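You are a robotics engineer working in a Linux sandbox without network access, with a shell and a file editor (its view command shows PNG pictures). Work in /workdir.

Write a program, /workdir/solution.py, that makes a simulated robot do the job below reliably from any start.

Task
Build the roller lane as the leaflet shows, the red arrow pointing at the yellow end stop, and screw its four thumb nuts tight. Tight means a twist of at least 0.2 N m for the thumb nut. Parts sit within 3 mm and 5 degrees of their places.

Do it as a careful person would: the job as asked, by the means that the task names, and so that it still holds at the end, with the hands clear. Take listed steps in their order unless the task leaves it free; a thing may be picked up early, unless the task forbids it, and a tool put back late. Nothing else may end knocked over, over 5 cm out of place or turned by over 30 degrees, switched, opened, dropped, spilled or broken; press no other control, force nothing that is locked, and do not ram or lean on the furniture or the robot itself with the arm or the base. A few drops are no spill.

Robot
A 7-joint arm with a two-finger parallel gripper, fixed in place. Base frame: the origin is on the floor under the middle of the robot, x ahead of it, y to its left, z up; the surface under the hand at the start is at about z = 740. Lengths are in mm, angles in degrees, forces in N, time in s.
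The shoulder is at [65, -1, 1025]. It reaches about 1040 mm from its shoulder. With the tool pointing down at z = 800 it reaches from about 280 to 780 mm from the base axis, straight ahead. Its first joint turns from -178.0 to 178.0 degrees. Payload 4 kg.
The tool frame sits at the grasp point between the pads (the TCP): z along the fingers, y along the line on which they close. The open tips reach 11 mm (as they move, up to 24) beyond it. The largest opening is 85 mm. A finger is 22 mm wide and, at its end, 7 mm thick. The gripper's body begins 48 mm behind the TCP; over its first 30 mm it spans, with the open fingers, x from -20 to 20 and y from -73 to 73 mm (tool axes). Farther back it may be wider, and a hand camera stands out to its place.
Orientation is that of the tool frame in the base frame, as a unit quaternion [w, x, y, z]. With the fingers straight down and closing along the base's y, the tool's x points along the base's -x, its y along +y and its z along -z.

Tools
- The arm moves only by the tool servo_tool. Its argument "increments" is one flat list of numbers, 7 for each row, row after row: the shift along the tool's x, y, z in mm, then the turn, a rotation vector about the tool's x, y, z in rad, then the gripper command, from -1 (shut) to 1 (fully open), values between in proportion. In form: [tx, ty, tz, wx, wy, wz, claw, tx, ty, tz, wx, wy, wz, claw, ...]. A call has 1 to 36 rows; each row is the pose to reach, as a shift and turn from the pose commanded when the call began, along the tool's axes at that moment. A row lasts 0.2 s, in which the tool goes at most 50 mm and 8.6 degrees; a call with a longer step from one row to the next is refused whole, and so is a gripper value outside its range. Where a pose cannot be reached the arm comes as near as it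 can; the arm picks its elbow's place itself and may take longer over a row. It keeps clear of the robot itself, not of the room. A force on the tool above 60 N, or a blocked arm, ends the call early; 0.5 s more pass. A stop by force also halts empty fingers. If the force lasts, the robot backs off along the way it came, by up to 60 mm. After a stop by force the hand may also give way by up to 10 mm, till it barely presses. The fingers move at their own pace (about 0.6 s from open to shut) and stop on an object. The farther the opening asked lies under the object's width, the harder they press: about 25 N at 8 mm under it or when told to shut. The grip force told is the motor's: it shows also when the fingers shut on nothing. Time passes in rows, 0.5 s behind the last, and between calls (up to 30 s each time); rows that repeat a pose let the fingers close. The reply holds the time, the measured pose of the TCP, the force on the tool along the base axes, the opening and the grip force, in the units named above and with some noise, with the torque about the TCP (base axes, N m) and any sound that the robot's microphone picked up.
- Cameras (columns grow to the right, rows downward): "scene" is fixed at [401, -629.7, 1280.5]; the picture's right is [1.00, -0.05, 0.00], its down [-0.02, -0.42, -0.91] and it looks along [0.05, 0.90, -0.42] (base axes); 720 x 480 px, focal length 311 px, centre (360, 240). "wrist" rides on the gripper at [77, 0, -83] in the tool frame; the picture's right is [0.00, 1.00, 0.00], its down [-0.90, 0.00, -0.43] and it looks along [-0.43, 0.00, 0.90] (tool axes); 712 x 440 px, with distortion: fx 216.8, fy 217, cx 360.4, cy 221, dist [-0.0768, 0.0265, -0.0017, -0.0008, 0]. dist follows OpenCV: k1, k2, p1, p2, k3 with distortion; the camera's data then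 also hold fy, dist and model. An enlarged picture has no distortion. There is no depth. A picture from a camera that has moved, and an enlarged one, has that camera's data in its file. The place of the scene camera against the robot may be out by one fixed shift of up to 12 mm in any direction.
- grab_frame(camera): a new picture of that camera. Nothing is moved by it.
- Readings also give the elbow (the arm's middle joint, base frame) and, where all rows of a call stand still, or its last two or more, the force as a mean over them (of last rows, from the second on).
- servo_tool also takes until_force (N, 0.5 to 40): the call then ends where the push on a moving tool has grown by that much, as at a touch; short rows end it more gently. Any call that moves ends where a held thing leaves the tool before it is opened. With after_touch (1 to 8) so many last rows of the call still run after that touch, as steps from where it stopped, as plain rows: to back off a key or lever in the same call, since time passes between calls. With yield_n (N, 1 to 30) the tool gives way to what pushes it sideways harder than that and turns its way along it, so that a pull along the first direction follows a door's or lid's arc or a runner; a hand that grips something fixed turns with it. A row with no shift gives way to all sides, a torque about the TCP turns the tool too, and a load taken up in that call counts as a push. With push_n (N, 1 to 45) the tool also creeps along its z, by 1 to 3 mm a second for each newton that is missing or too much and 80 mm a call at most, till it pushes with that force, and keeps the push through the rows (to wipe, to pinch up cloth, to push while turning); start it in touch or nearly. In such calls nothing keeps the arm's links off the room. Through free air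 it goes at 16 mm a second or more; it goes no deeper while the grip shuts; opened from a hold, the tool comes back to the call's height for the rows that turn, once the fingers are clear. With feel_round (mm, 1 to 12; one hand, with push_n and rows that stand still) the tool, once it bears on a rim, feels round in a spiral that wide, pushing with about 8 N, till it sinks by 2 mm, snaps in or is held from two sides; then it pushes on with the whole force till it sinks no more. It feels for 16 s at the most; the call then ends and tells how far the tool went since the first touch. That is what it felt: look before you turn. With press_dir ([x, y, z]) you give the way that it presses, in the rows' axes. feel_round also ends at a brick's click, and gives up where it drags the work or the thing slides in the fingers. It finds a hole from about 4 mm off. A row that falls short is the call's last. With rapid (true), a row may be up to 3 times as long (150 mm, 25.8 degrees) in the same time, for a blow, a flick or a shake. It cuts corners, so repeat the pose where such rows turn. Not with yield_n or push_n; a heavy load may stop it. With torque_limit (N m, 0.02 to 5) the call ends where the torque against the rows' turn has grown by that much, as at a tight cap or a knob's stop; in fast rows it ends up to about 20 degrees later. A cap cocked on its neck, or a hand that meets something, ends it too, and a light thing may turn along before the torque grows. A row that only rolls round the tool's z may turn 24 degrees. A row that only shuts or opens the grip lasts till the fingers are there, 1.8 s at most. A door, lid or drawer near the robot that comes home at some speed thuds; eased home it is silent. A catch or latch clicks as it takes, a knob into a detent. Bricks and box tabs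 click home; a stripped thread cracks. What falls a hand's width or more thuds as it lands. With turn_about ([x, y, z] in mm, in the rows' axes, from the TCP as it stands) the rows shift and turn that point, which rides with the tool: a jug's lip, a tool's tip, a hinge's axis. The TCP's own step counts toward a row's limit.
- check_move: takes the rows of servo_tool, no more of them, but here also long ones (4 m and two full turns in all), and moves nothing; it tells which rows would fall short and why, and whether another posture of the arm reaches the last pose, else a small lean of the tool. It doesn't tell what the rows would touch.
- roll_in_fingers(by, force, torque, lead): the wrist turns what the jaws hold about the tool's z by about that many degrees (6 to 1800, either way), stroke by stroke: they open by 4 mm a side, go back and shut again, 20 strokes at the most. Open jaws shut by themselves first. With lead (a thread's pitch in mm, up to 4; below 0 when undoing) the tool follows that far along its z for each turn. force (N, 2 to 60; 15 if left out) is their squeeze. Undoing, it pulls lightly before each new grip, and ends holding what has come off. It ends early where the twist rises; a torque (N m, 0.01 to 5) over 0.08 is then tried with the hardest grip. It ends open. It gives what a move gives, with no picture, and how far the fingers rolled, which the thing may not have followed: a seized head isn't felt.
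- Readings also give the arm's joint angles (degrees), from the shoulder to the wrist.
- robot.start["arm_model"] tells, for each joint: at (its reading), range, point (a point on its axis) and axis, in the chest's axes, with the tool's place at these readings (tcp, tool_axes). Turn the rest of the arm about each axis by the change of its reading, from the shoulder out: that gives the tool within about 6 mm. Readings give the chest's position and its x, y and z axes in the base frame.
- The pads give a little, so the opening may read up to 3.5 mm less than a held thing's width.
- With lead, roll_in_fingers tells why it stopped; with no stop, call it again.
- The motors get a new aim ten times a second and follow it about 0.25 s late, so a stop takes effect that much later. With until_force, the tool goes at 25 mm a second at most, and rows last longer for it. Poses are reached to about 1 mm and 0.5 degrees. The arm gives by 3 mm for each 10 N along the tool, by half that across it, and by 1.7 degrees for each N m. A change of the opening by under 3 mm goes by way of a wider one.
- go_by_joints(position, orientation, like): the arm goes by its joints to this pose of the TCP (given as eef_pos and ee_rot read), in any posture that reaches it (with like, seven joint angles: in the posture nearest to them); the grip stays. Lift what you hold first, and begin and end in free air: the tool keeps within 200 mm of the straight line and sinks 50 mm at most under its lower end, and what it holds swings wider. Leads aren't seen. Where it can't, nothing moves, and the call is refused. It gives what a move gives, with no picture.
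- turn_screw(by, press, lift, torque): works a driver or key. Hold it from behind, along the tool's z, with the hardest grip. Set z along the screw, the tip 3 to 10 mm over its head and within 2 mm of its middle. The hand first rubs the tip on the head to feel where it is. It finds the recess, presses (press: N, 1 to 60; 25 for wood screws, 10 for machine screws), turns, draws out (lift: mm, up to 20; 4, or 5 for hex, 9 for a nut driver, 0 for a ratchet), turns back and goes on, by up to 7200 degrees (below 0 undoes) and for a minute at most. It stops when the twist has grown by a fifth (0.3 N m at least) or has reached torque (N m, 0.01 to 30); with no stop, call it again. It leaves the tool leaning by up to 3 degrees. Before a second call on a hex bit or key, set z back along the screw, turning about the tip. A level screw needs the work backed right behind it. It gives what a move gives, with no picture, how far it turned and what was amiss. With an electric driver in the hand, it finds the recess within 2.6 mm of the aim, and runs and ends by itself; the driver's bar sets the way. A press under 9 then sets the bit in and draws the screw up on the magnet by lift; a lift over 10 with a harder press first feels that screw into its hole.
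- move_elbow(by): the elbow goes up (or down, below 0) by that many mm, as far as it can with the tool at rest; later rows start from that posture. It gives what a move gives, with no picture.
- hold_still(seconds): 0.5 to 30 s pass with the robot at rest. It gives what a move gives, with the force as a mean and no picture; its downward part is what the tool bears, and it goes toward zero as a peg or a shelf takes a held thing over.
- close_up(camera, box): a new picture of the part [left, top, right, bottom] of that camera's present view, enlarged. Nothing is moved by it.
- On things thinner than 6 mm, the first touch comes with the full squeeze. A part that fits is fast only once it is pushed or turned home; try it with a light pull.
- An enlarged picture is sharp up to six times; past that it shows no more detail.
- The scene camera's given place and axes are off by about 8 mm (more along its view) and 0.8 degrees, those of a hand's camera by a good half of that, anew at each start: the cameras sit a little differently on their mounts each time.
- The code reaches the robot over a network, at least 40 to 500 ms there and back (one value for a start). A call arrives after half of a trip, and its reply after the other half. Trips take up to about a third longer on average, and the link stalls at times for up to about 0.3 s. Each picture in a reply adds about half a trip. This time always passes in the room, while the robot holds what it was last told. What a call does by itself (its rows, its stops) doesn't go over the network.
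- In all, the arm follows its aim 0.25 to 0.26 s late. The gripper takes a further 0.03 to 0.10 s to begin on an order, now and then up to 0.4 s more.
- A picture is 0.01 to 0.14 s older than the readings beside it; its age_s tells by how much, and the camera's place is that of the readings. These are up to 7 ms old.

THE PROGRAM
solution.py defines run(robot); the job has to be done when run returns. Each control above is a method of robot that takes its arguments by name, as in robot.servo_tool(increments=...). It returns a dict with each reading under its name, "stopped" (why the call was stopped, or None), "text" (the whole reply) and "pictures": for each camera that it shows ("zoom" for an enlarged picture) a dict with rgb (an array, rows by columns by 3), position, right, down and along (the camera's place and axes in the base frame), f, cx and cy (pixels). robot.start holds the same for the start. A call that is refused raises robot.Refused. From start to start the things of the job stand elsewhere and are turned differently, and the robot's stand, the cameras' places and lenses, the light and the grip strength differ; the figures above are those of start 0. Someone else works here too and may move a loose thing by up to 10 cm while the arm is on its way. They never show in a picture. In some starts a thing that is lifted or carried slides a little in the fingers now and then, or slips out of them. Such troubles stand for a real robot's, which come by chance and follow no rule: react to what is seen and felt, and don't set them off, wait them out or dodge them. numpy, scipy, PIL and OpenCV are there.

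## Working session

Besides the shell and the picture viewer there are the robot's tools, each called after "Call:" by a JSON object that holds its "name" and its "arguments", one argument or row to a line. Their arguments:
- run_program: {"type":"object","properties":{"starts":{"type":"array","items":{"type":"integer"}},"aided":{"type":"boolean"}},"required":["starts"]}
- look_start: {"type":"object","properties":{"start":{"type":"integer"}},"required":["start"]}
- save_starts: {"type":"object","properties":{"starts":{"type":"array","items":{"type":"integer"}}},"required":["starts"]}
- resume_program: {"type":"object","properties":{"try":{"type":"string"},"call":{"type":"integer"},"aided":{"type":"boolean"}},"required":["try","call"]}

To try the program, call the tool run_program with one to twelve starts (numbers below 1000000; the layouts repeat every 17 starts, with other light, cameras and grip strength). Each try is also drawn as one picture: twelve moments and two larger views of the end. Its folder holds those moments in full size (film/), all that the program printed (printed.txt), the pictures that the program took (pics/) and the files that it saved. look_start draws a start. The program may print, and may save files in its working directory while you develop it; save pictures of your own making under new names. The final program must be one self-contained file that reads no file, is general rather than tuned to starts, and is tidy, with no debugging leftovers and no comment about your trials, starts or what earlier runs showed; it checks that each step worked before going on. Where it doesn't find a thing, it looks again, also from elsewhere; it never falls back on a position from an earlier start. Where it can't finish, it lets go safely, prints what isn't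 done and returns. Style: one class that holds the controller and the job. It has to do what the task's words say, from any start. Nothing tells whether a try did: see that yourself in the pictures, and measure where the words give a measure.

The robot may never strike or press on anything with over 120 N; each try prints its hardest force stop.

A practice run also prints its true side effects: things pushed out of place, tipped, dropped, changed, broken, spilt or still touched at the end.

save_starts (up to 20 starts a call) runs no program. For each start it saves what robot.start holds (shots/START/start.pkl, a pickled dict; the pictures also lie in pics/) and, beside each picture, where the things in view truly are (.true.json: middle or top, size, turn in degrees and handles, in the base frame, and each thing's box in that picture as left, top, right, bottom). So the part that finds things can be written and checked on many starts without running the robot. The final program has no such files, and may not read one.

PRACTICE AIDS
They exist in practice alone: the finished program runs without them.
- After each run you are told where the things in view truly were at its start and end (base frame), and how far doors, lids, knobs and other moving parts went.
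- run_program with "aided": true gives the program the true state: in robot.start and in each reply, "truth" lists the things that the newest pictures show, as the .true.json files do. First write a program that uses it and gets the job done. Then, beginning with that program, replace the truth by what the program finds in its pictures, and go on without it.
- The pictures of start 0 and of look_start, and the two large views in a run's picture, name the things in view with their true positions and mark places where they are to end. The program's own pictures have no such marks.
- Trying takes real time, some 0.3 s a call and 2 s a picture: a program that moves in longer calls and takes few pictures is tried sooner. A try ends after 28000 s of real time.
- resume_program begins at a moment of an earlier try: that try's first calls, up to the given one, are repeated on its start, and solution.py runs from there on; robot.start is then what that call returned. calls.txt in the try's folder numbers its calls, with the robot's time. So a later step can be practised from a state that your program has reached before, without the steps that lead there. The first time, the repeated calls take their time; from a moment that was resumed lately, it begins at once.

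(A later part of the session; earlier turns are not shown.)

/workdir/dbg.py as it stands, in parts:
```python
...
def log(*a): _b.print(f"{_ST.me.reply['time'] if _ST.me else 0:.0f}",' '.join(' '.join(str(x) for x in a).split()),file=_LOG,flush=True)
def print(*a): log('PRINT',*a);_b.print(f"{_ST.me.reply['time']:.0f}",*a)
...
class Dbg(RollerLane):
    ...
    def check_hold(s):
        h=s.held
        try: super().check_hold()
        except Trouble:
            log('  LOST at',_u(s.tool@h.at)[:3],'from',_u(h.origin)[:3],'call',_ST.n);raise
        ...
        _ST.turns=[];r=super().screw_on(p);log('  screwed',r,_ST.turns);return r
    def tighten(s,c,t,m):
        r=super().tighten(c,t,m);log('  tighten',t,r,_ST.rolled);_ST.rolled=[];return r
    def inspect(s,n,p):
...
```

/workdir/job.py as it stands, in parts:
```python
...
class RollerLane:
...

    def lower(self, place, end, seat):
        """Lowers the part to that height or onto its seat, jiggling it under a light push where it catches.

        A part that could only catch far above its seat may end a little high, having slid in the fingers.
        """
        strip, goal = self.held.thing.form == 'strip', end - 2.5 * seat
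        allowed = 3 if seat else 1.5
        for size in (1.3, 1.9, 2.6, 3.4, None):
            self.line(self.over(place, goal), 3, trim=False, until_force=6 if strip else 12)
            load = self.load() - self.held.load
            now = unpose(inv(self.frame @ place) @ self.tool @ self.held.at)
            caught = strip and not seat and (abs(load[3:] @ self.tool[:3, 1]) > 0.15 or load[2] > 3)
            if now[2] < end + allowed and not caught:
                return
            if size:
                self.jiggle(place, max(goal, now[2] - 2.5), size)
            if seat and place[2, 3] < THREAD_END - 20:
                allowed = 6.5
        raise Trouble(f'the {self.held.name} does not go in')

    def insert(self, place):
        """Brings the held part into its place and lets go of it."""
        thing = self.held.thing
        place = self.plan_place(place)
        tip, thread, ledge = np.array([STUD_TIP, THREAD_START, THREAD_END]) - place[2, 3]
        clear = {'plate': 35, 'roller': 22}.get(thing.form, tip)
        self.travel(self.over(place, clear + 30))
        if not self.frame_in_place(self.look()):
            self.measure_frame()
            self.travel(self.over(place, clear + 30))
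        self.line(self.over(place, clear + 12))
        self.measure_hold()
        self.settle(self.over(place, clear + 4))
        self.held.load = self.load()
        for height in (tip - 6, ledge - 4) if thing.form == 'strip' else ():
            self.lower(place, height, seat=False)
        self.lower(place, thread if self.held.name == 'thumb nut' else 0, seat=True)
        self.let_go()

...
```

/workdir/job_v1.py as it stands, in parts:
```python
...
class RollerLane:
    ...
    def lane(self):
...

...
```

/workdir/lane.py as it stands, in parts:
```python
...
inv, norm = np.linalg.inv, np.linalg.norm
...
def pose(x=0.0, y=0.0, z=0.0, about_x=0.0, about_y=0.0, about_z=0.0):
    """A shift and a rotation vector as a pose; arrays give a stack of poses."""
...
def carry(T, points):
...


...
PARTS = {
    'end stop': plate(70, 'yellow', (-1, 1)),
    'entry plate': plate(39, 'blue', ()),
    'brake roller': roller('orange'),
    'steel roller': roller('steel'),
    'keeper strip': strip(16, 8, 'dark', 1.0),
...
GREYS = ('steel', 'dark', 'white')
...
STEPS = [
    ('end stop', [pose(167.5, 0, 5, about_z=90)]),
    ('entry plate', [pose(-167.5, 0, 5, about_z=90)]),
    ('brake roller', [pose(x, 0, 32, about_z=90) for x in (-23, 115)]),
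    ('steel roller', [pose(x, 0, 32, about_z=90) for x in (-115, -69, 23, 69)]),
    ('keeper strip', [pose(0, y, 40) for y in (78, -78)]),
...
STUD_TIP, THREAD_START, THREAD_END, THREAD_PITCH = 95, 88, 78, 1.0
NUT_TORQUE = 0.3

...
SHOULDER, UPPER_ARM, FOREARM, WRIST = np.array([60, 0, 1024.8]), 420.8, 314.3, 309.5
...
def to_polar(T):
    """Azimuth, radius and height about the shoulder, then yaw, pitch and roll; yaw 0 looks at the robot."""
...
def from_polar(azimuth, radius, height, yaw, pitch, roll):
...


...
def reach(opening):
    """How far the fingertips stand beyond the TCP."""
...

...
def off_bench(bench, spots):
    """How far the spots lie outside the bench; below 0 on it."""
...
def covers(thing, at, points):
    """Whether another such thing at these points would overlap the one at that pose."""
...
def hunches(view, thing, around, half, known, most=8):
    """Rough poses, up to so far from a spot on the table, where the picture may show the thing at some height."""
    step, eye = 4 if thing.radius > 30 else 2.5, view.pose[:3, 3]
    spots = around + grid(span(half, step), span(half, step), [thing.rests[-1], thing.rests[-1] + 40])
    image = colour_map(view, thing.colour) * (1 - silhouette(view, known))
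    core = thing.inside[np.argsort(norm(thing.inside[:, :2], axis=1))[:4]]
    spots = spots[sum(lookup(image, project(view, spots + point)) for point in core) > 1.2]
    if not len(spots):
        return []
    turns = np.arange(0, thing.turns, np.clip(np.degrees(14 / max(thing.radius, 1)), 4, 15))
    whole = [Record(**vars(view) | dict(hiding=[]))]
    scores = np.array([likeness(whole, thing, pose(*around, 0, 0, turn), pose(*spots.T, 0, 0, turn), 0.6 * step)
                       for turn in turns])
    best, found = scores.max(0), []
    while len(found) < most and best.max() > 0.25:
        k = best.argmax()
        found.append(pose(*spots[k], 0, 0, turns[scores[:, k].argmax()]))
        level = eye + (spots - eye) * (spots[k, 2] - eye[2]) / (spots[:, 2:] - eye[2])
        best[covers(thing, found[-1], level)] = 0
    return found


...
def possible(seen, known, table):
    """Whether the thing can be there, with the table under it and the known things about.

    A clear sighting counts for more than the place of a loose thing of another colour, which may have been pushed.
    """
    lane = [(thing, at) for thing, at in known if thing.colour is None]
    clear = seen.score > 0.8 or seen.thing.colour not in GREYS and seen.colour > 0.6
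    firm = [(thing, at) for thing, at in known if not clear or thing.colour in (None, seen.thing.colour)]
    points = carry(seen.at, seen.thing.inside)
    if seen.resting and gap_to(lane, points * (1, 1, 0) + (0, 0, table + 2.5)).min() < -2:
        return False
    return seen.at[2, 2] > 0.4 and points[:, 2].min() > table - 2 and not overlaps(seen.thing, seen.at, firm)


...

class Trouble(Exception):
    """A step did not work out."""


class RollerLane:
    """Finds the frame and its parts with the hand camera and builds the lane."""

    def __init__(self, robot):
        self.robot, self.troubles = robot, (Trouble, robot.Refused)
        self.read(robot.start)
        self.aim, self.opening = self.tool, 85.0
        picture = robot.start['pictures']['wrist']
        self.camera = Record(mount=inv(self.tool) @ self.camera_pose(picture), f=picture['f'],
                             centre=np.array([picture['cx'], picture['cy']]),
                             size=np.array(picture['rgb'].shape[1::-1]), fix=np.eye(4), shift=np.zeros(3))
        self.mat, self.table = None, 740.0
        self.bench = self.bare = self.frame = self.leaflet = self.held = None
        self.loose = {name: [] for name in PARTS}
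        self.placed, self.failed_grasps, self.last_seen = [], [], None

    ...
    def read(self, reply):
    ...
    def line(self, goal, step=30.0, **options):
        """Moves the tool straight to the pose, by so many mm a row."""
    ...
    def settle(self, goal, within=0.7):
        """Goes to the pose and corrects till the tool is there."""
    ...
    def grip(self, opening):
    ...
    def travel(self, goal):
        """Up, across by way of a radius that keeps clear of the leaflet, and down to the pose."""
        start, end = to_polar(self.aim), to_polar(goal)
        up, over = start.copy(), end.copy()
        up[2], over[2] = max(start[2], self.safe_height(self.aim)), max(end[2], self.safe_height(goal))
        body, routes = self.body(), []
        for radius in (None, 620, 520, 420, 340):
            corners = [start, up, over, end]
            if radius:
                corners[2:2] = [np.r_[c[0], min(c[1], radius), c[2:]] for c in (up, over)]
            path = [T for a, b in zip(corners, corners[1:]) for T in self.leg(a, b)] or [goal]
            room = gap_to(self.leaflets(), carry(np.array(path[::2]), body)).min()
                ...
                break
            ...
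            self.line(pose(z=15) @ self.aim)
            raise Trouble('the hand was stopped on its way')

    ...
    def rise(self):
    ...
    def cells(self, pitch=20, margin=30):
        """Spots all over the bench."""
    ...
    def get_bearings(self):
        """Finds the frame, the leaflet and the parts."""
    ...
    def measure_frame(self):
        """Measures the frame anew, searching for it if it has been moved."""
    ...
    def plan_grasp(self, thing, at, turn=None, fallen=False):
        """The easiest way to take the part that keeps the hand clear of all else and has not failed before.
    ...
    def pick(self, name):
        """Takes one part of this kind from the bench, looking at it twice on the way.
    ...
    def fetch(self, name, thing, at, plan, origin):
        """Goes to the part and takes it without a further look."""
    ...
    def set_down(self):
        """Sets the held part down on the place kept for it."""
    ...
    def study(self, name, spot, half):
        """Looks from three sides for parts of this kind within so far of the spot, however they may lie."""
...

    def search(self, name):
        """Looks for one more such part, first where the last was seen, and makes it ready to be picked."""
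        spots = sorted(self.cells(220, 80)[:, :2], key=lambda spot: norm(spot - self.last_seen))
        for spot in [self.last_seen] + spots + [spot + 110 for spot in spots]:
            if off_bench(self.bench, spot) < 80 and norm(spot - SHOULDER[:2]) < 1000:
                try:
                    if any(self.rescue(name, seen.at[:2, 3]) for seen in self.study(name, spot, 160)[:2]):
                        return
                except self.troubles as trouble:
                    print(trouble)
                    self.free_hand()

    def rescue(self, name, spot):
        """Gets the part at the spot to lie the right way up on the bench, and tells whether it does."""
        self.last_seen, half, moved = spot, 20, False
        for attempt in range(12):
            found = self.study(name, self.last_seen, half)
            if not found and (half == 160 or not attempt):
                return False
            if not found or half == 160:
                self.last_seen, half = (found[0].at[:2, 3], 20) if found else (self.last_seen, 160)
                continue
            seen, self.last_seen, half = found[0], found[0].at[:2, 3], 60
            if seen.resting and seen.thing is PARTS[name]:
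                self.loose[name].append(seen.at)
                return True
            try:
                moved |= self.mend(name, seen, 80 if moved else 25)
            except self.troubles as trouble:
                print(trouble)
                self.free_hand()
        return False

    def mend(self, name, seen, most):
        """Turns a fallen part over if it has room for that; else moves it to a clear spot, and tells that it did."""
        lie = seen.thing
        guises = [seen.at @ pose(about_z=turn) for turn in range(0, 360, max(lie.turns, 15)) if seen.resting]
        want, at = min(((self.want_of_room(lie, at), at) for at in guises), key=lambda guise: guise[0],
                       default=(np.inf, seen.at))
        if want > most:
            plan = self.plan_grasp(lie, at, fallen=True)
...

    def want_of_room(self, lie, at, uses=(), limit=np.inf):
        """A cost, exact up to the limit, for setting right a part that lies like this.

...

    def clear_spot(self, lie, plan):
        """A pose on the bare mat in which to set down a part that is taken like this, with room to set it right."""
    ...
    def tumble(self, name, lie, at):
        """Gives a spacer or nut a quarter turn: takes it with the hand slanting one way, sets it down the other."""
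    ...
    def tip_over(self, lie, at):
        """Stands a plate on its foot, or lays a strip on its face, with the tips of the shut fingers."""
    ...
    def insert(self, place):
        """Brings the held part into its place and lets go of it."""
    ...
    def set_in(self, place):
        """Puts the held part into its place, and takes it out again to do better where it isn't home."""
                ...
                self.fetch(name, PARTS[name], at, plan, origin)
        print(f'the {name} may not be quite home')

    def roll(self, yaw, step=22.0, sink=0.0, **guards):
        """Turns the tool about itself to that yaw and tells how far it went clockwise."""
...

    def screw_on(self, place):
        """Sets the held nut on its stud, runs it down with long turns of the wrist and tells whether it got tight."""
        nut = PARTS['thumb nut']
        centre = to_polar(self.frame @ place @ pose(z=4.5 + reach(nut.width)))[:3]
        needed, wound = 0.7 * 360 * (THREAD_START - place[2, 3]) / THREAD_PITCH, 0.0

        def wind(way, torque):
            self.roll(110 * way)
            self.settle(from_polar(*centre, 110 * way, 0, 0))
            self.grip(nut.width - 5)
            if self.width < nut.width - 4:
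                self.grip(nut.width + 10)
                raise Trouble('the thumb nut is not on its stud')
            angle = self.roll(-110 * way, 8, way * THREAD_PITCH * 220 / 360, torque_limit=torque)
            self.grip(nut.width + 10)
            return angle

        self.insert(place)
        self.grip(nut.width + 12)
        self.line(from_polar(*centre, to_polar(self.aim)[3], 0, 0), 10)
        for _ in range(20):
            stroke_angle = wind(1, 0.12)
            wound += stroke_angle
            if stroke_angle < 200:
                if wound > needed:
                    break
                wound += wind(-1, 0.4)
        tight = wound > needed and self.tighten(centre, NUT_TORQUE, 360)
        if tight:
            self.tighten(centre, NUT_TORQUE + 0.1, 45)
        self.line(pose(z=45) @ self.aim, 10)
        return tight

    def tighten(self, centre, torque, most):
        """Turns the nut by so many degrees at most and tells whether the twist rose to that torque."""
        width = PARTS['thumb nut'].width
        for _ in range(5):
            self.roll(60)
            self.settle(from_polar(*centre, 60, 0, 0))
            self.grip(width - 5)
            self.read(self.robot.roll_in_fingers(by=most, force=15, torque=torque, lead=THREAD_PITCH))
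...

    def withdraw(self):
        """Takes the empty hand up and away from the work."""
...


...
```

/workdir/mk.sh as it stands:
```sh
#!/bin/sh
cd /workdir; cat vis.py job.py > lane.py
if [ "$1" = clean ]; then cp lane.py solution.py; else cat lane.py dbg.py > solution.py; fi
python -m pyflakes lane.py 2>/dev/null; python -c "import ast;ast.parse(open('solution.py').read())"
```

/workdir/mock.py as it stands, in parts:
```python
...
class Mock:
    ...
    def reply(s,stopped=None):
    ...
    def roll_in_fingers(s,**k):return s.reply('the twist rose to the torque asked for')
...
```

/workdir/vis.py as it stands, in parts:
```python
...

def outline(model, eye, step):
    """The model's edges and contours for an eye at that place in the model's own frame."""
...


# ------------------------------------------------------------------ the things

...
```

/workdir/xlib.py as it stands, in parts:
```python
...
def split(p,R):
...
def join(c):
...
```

View /workdir/pics/a.png

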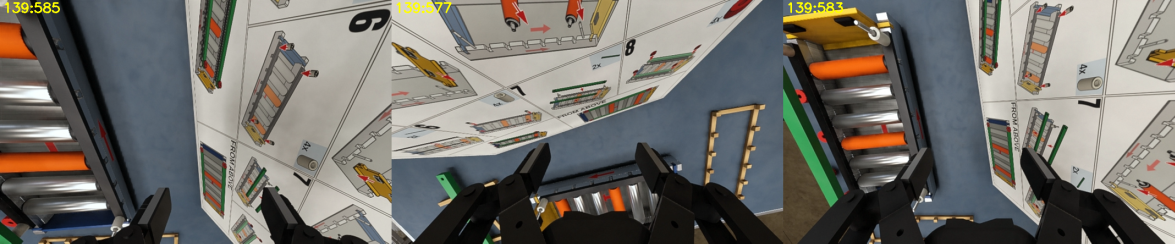

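```bash
cd /workdir; python - <<'E'
import re
j=open('job.py').read();v=open('vis.py').read()
def rep(s,a,b,n=1):
    assert s.count(a)==n,(a,s.count(a));return s.replace(a,b)
j=rep(j,'''class Trouble(Exception):
    """A step did not work out."""


class RollerLane:
    """Finds the frame and its parts with the hand camera and builds the lane."""
''','''class RollerLane:
    """Finds the frame and its parts with the hand camera and builds the lane.

    A step that does not work out raises RuntimeError and is tried again while patience lasts.
    """
''')
j=rep(j,"self.robot, self.troubles = robot, (Trouble, robot.Refused)","self.robot, self.troubles, self.patience = robot, (RuntimeError, ValueError, robot.Refused), 25")
j=j.replace('raise Trouble(','raise RuntimeError(')
j=rep(j,"self.placed, self.failed_grasps, self.last_seen = [], [], None","self.placed, self.failed_grasps, self.flaws, self.last_seen = [], [], [], None")
a=j.index('    def search(self, name):');b=j.index('    def want_of_room(')
j=j[:a]+'''    def search(self, name):
        """Looks for one more such part, first where the last was seen, and makes it ready to be picked."""
        spots = sorted(self.cells(220, 80)[:, :2], key=lambda spot: norm(spot - self.last_seen))
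        for spot in [self.last_seen] + spots + [spot + 110 for spot in spots]:
            if self.patience > 0 and off_bench(self.bench, spot) < 80 and norm(spot - SHOULDER[:2]) < 880:
                try:
                    if any(self.rescue(name, seen.at[:2, 3]) for seen in self.study(name, spot, 160)[:2]):
                        return
                except self.troubles as trouble:
                    self.recover(trouble)

    def rescue(self, name, spot):
        """Gets the part at the spot to lie the right way up on the bench, and tells whether it does.

        A part without room to be turned over is first moved to a clear spot, if the fingers can get at it.
        """
        self.last_seen, half, most = spot, 20, 25
        for attempt in range(12):
            found = self.study(name, self.last_seen, half) if self.patience > 0 else []
            if not found and (half == 160 or not attempt):
                return False
            if not found or half == 160:
                self.last_seen, half = (found[0].at[:2, 3], 20) if found else (self.last_seen, 160)
                continue
            seen, self.last_seen, half = found[0], found[0].at[:2, 3], 60
            if seen.resting and seen.thing is PARTS[name]:
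                self.loose[name].append(seen.at)
                return True
            try:
                if not self.turn_over(name, seen, most):
                    if not self.move_clear(name, seen):
                        return False
                    most = 80
            except self.troubles as trouble:
                self.recover(trouble)
        return False

    def turn_over(self, name, seen, most):
        """Turns a fallen part over unless its want of room is more than that, and tells whether it did."""
        lie = seen.thing
        guises = [seen.at @ pose(about_z=turn) for turn in range(0, 360, max(lie.turns, 15)) if seen.resting]
        want, at = min(((self.want_of_room(lie, at), at) for at in guises), key=lambda guise: guise[0],
                       default=(np.inf, None))
        if want > most:
            return False
        if lie.form == 'on side':
            self.tip_over(lie, at)
        else:
            self.tumble(name, lie, at)
        return True

    def move_clear(self, name, seen):
        """Carries a fallen part to a clear spot, and tells whether the hand had room to take it."""
        plan = self.plan_grasp(seen.thing, seen.at, fallen=True)
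        if plan.cost > 95:
            self.patience -= 1
            return False
        self.fetch(name, seen.thing, seen.at, plan, self.clear_spot(seen.thing, plan))
        self.set_down()
        return True

'''+j[b:]
j=rep(j,"        print(f'the {name} may not be quite home')","        self.flaws.append(f'a {name} may not be quite home')")
a=j.index('    def screw_on(self, place):');b=j.index('    def withdraw(self):')
j=j[:a]+'''    def screw_on(self, place):
        """Sets the held nut on its stud, runs it down with long turns of the wrist and tightens it."""
        nut = PARTS['thumb nut']
        centre = to_polar(self.frame @ place @ pose(z=4.5 + reach(nut.width)))[:3]
        needed, wound = 0.7 * 360 * (THREAD_START - place[2, 3]) / THREAD_PITCH, 0.0
        self.insert(place)
        self.grip(nut.width + 12)
        self.line(from_polar(*centre, to_polar(self.aim)[3], 0, 0), 10)
        for _ in range(20):
            angle = self.wind(centre, 1, 0.12)
            wound += angle
            if angle < 200 and wound < needed:
                wound += self.wind(centre, -1, 0.4)
            elif angle < 200 and self.tighten(centre):
                break
        else:
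            self.flaws.append('a thumb nut is not tight')
        self.line(pose(z=45) @ self.aim, 10)

    def wind(self, centre, way, torque):
        """One long turn of the nut, down or up, that ends at that torque; tells how far it went clockwise."""
        width = PARTS['thumb nut'].width
        self.roll(110 * way)
        self.settle(from_polar(*centre, 110 * way, 0, 0))
        self.grip(width - 5)
        if self.width < width - 4:
            self.grip(width + 10)
            raise RuntimeError('the thumb nut is not on its stud')
        angle = self.roll(-110 * way, 8, way * THREAD_PITCH * 220 / 360, torque_limit=torque)
        self.grip(width + 10)
        return angle

    def tighten(self, centre):
        """Turns the seated nut about as hard as the pads can, and tells whether that is well over what is asked."""
        if self.twist(centre, 1.5 * NUT_TORQUE, 120):
            self.twist(centre, 2 * NUT_TORQUE, 45)
            return True
        return self.twist(centre, 1.2 * NUT_TORQUE, 120)

    def twist(self, centre, torque, most):
        """Turns the nut by so many degrees at most and tells whether the twist rose to that torque."""
        width = PARTS['thumb nut'].width
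        for _ in range(5):
            self.roll(60)
            self.settle(from_polar(*centre, 60, 0, 0))
            self.grip(width - 5)
            self.read(self.robot.roll_in_fingers(by=most, force=15, torque=torque, lead=THREAD_PITCH))
            self.aim, reply = self.tool, self.reply
            self.grip(width + 12)
            if 'torque asked' in (reply['stopped'] or ''):
                return True
            most -= abs(reply.get('fingers rolled', 0))
            if most < 10:
                break
        return False

    # -------------------------------------------------------------- the whole job

    def recover(self, trouble):
        print(trouble)
        self.patience -= 1
        self.free_hand()

    def free_hand(self):
        """Takes the hand up and sets down what it still holds."""
        for _ in range(3):
            try:
                self.rise()
                if self.held:
                    self.set_down()
                return
            except self.troubles as trouble:
                print(trouble)

    def to_do(self):
        return [name for name, places in STEPS for _ in places][len(self.placed):]

    def fit(self, name, place):
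        """Puts one part in its place, with more tries where a step fails."""
        first = self.patience
        while self.patience > 0:
            try:
                missing = len(self.loose[name]) < self.to_do().count(name)
                if not self.loose[name] or missing and self.patience < first:
                    self.search(name)
                if not self.loose[name]:
                    break
                self.pick(name)
                return self.screw_on(place) if name == 'thumb nut' else self.set_in(place)
            except self.troubles as trouble:
                self.recover(trouble)
        raise RuntimeError(f'a {name} could not be found or fitted')

    def build(self):
        try:
            self.get_bearings()
            for name, places in STEPS:
                if name in ('keeper strip', 'spacer', 'thumb nut'):
                    self.measure_frame()
                for place in places:
                    self.fit(name, place)
                    self.placed.append((name, place))
        except self.troubles as trouble:
            self.flaws.append(f'{trouble}, which leaves out: {", ".join(self.to_do())}')
        self.withdraw()
        print(f'Not done: {"; ".join(self.flaws)}.' if self.flaws else 'The lane is built and its four nuts are tight.')

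'''+j[b:]
v=rep(v,'NUT_TORQUE = 0.3','NUT_TORQUE = 0.2')
v=rep(v,'''        level = eye + (spots - eye) * (spots[k, 2] - eye[2]) / (spots[:, 2:] - eye[2])
        best[covers(thing, found[-1], level)] = 0''','''        in_line = eye + (spots - eye) * (spots[k, 2] - eye[2]) / (spots[:, 2:] - eye[2])
        best[covers(thing, found[-1], in_line)] = 0''')
v=rep(v,'''    points = carry(seen.at, seen.thing.inside)
    if seen.resting and gap_to''','''    points = carry(seen.at, seen.thing.inside)
    if seen.colour < 0.22 and (seen.resting or seen.thing.colour not in GREYS):
        return False
    if seen.resting and gap_to''')
open('job.py','w').write(j);open('vis.py','w').write(v)
d=open('dbg.py').read()
d=d.replace('except Trouble:','except RuntimeError:')
d=rep(d,'''    def tighten(s,c,t,m):
        r=super().tighten(c,t,m)''','''    def twist(s,c,t,m):
        r=super().twist(c,t,m)''')
open('dbg.py','w').write(d)
E
./mk.sh; awk 'length>120{print FILENAME": "FNR}' lane.py; python -m pyflakes lane.py; grep -n "Trouble" *.py | grep -v "^job_v\|^vis_v\|^exp" | head
python - <<'E'
import glob,re
# colour scores of studies that led to a real pick / were near truth
import collections
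for f in sorted(glob.glob('/workdir/runs/02[4-6]_start*/log.txt')):
    o=[]
    for l in open(f):
        if ' study ' in l:
            for part in l.split('|')[1:]:
                m=re.match(r' L(\d) ([\d.]+) c([-\d.]+) .*? t(\d+)( R)? TRUE-off \[(.*?)\]',part)
                if m and max(abs(float(x)) for x in m[6].split())<6 and float(m[3])<0.35:o.append(f'{m[2]}/c{m[3]}{"R" if m[5] else ""}')
    if o:print(f[14:27],len(o),' '.join(o[:14]))
E
```

```text
024_start119/ 1 0.75/c0.1
026_start140/ 1 0.61/c0.1
026_start141/ 4 0.66/c0.1 0.72/c0.1 0.69/c0.2 0.70/c0.1
python3.13: No module named pyflakes
```

```bash
cd /workdir; python - <<'E'
j=open('job.py').read()
a="            elif angle < 200 and self.tighten(centre):"
assert a in j
j=j.replace(a,"            elif (angle < 200 or wound > 1.6 * needed) and self.tighten(centre):")
open('job.py','w').write(j)
E
./mk.sh; cat > lint.py <<'E'
import ast,re,builtins,symtable
s=open('lane.py').read();t=ast.parse(s)
for n in ast.walk(t):
    if isinstance(n,ast.FunctionDef):
        if len(re.findall(r'\b'+n.name+r'\b',s))<2 and n.name not in('run','__init__'):print('unused def',n.name)
        st={x.id for x in ast.walk(n) if isinstance(x,ast.Name) and isinstance(x.ctx,ast.Store)}|{a.arg for a in n.args.args}
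        ld={x.id for x in ast.walk(n) if isinstance(x,ast.Name) and isinstance(x.ctx,ast.Load)}
        for u in st-ld-{'_','self'}:print('unused',n.name,u)
top={x.get_name() for x in symtable.symtable(s,'x','exec').get_symbols() if x.is_assigned() or x.is_imported()}
def walk(tb):
    for x in tb.get_symbols():
        if x.is_global() and x.get_name() not in top and not hasattr(builtins,x.get_name()):print('undefined',tb.get_name(),x.get_name())
        if tb.get_type()=='function' and x.is_local() and x.get_name() in top and x.get_name() not in('lie','kind','x','y','name','part','side','tooth'):print('shadow',tb.get_name(),x.get_name())
    for c in tb.get_children():walk(c)
walk(symtable.symtable(s,'x','exec'))
for n in top:
    if len(re.findall(r'\b'+n+r'\b',s))<2:print('unused top',n)
for m in set(re.findall(r'self\.(\w+)\(',s)):
    if f'def {m}(' not in s:print('no method',m)
print([i+1 for i,l in enumerate(s.split('\n')) if len(l)>120])
E
python lint.py
```

```text
shadow outline model
shadow lower strip
unused top run
[]
```

```bash
cd /workdir; python - <<'E'
v=open('vis.py').read();j=open('job.py').read()
a=v.index('def outline(model');b=v.index('# ------------------------------------------------------------------ the things')
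v=v[:a]+v[a:b].replace('model','thing')+v[b:]
a=j.index('    def lower(');b=j.index('    def insert(')
j=j[:a]+j[a:b].replace("strip, goal =","slim, goal =").replace("6 if strip else","6 if slim else").replace("caught = strip and","caught = slim and")+j[b:]
open('vis.py','w').write(v);open('job.py','w').write(j)
E
./mk.sh; python lint.py; cp job.py job_v6.py; cp vis.py vis_v6.py
```

```text
unused top run
[]
```

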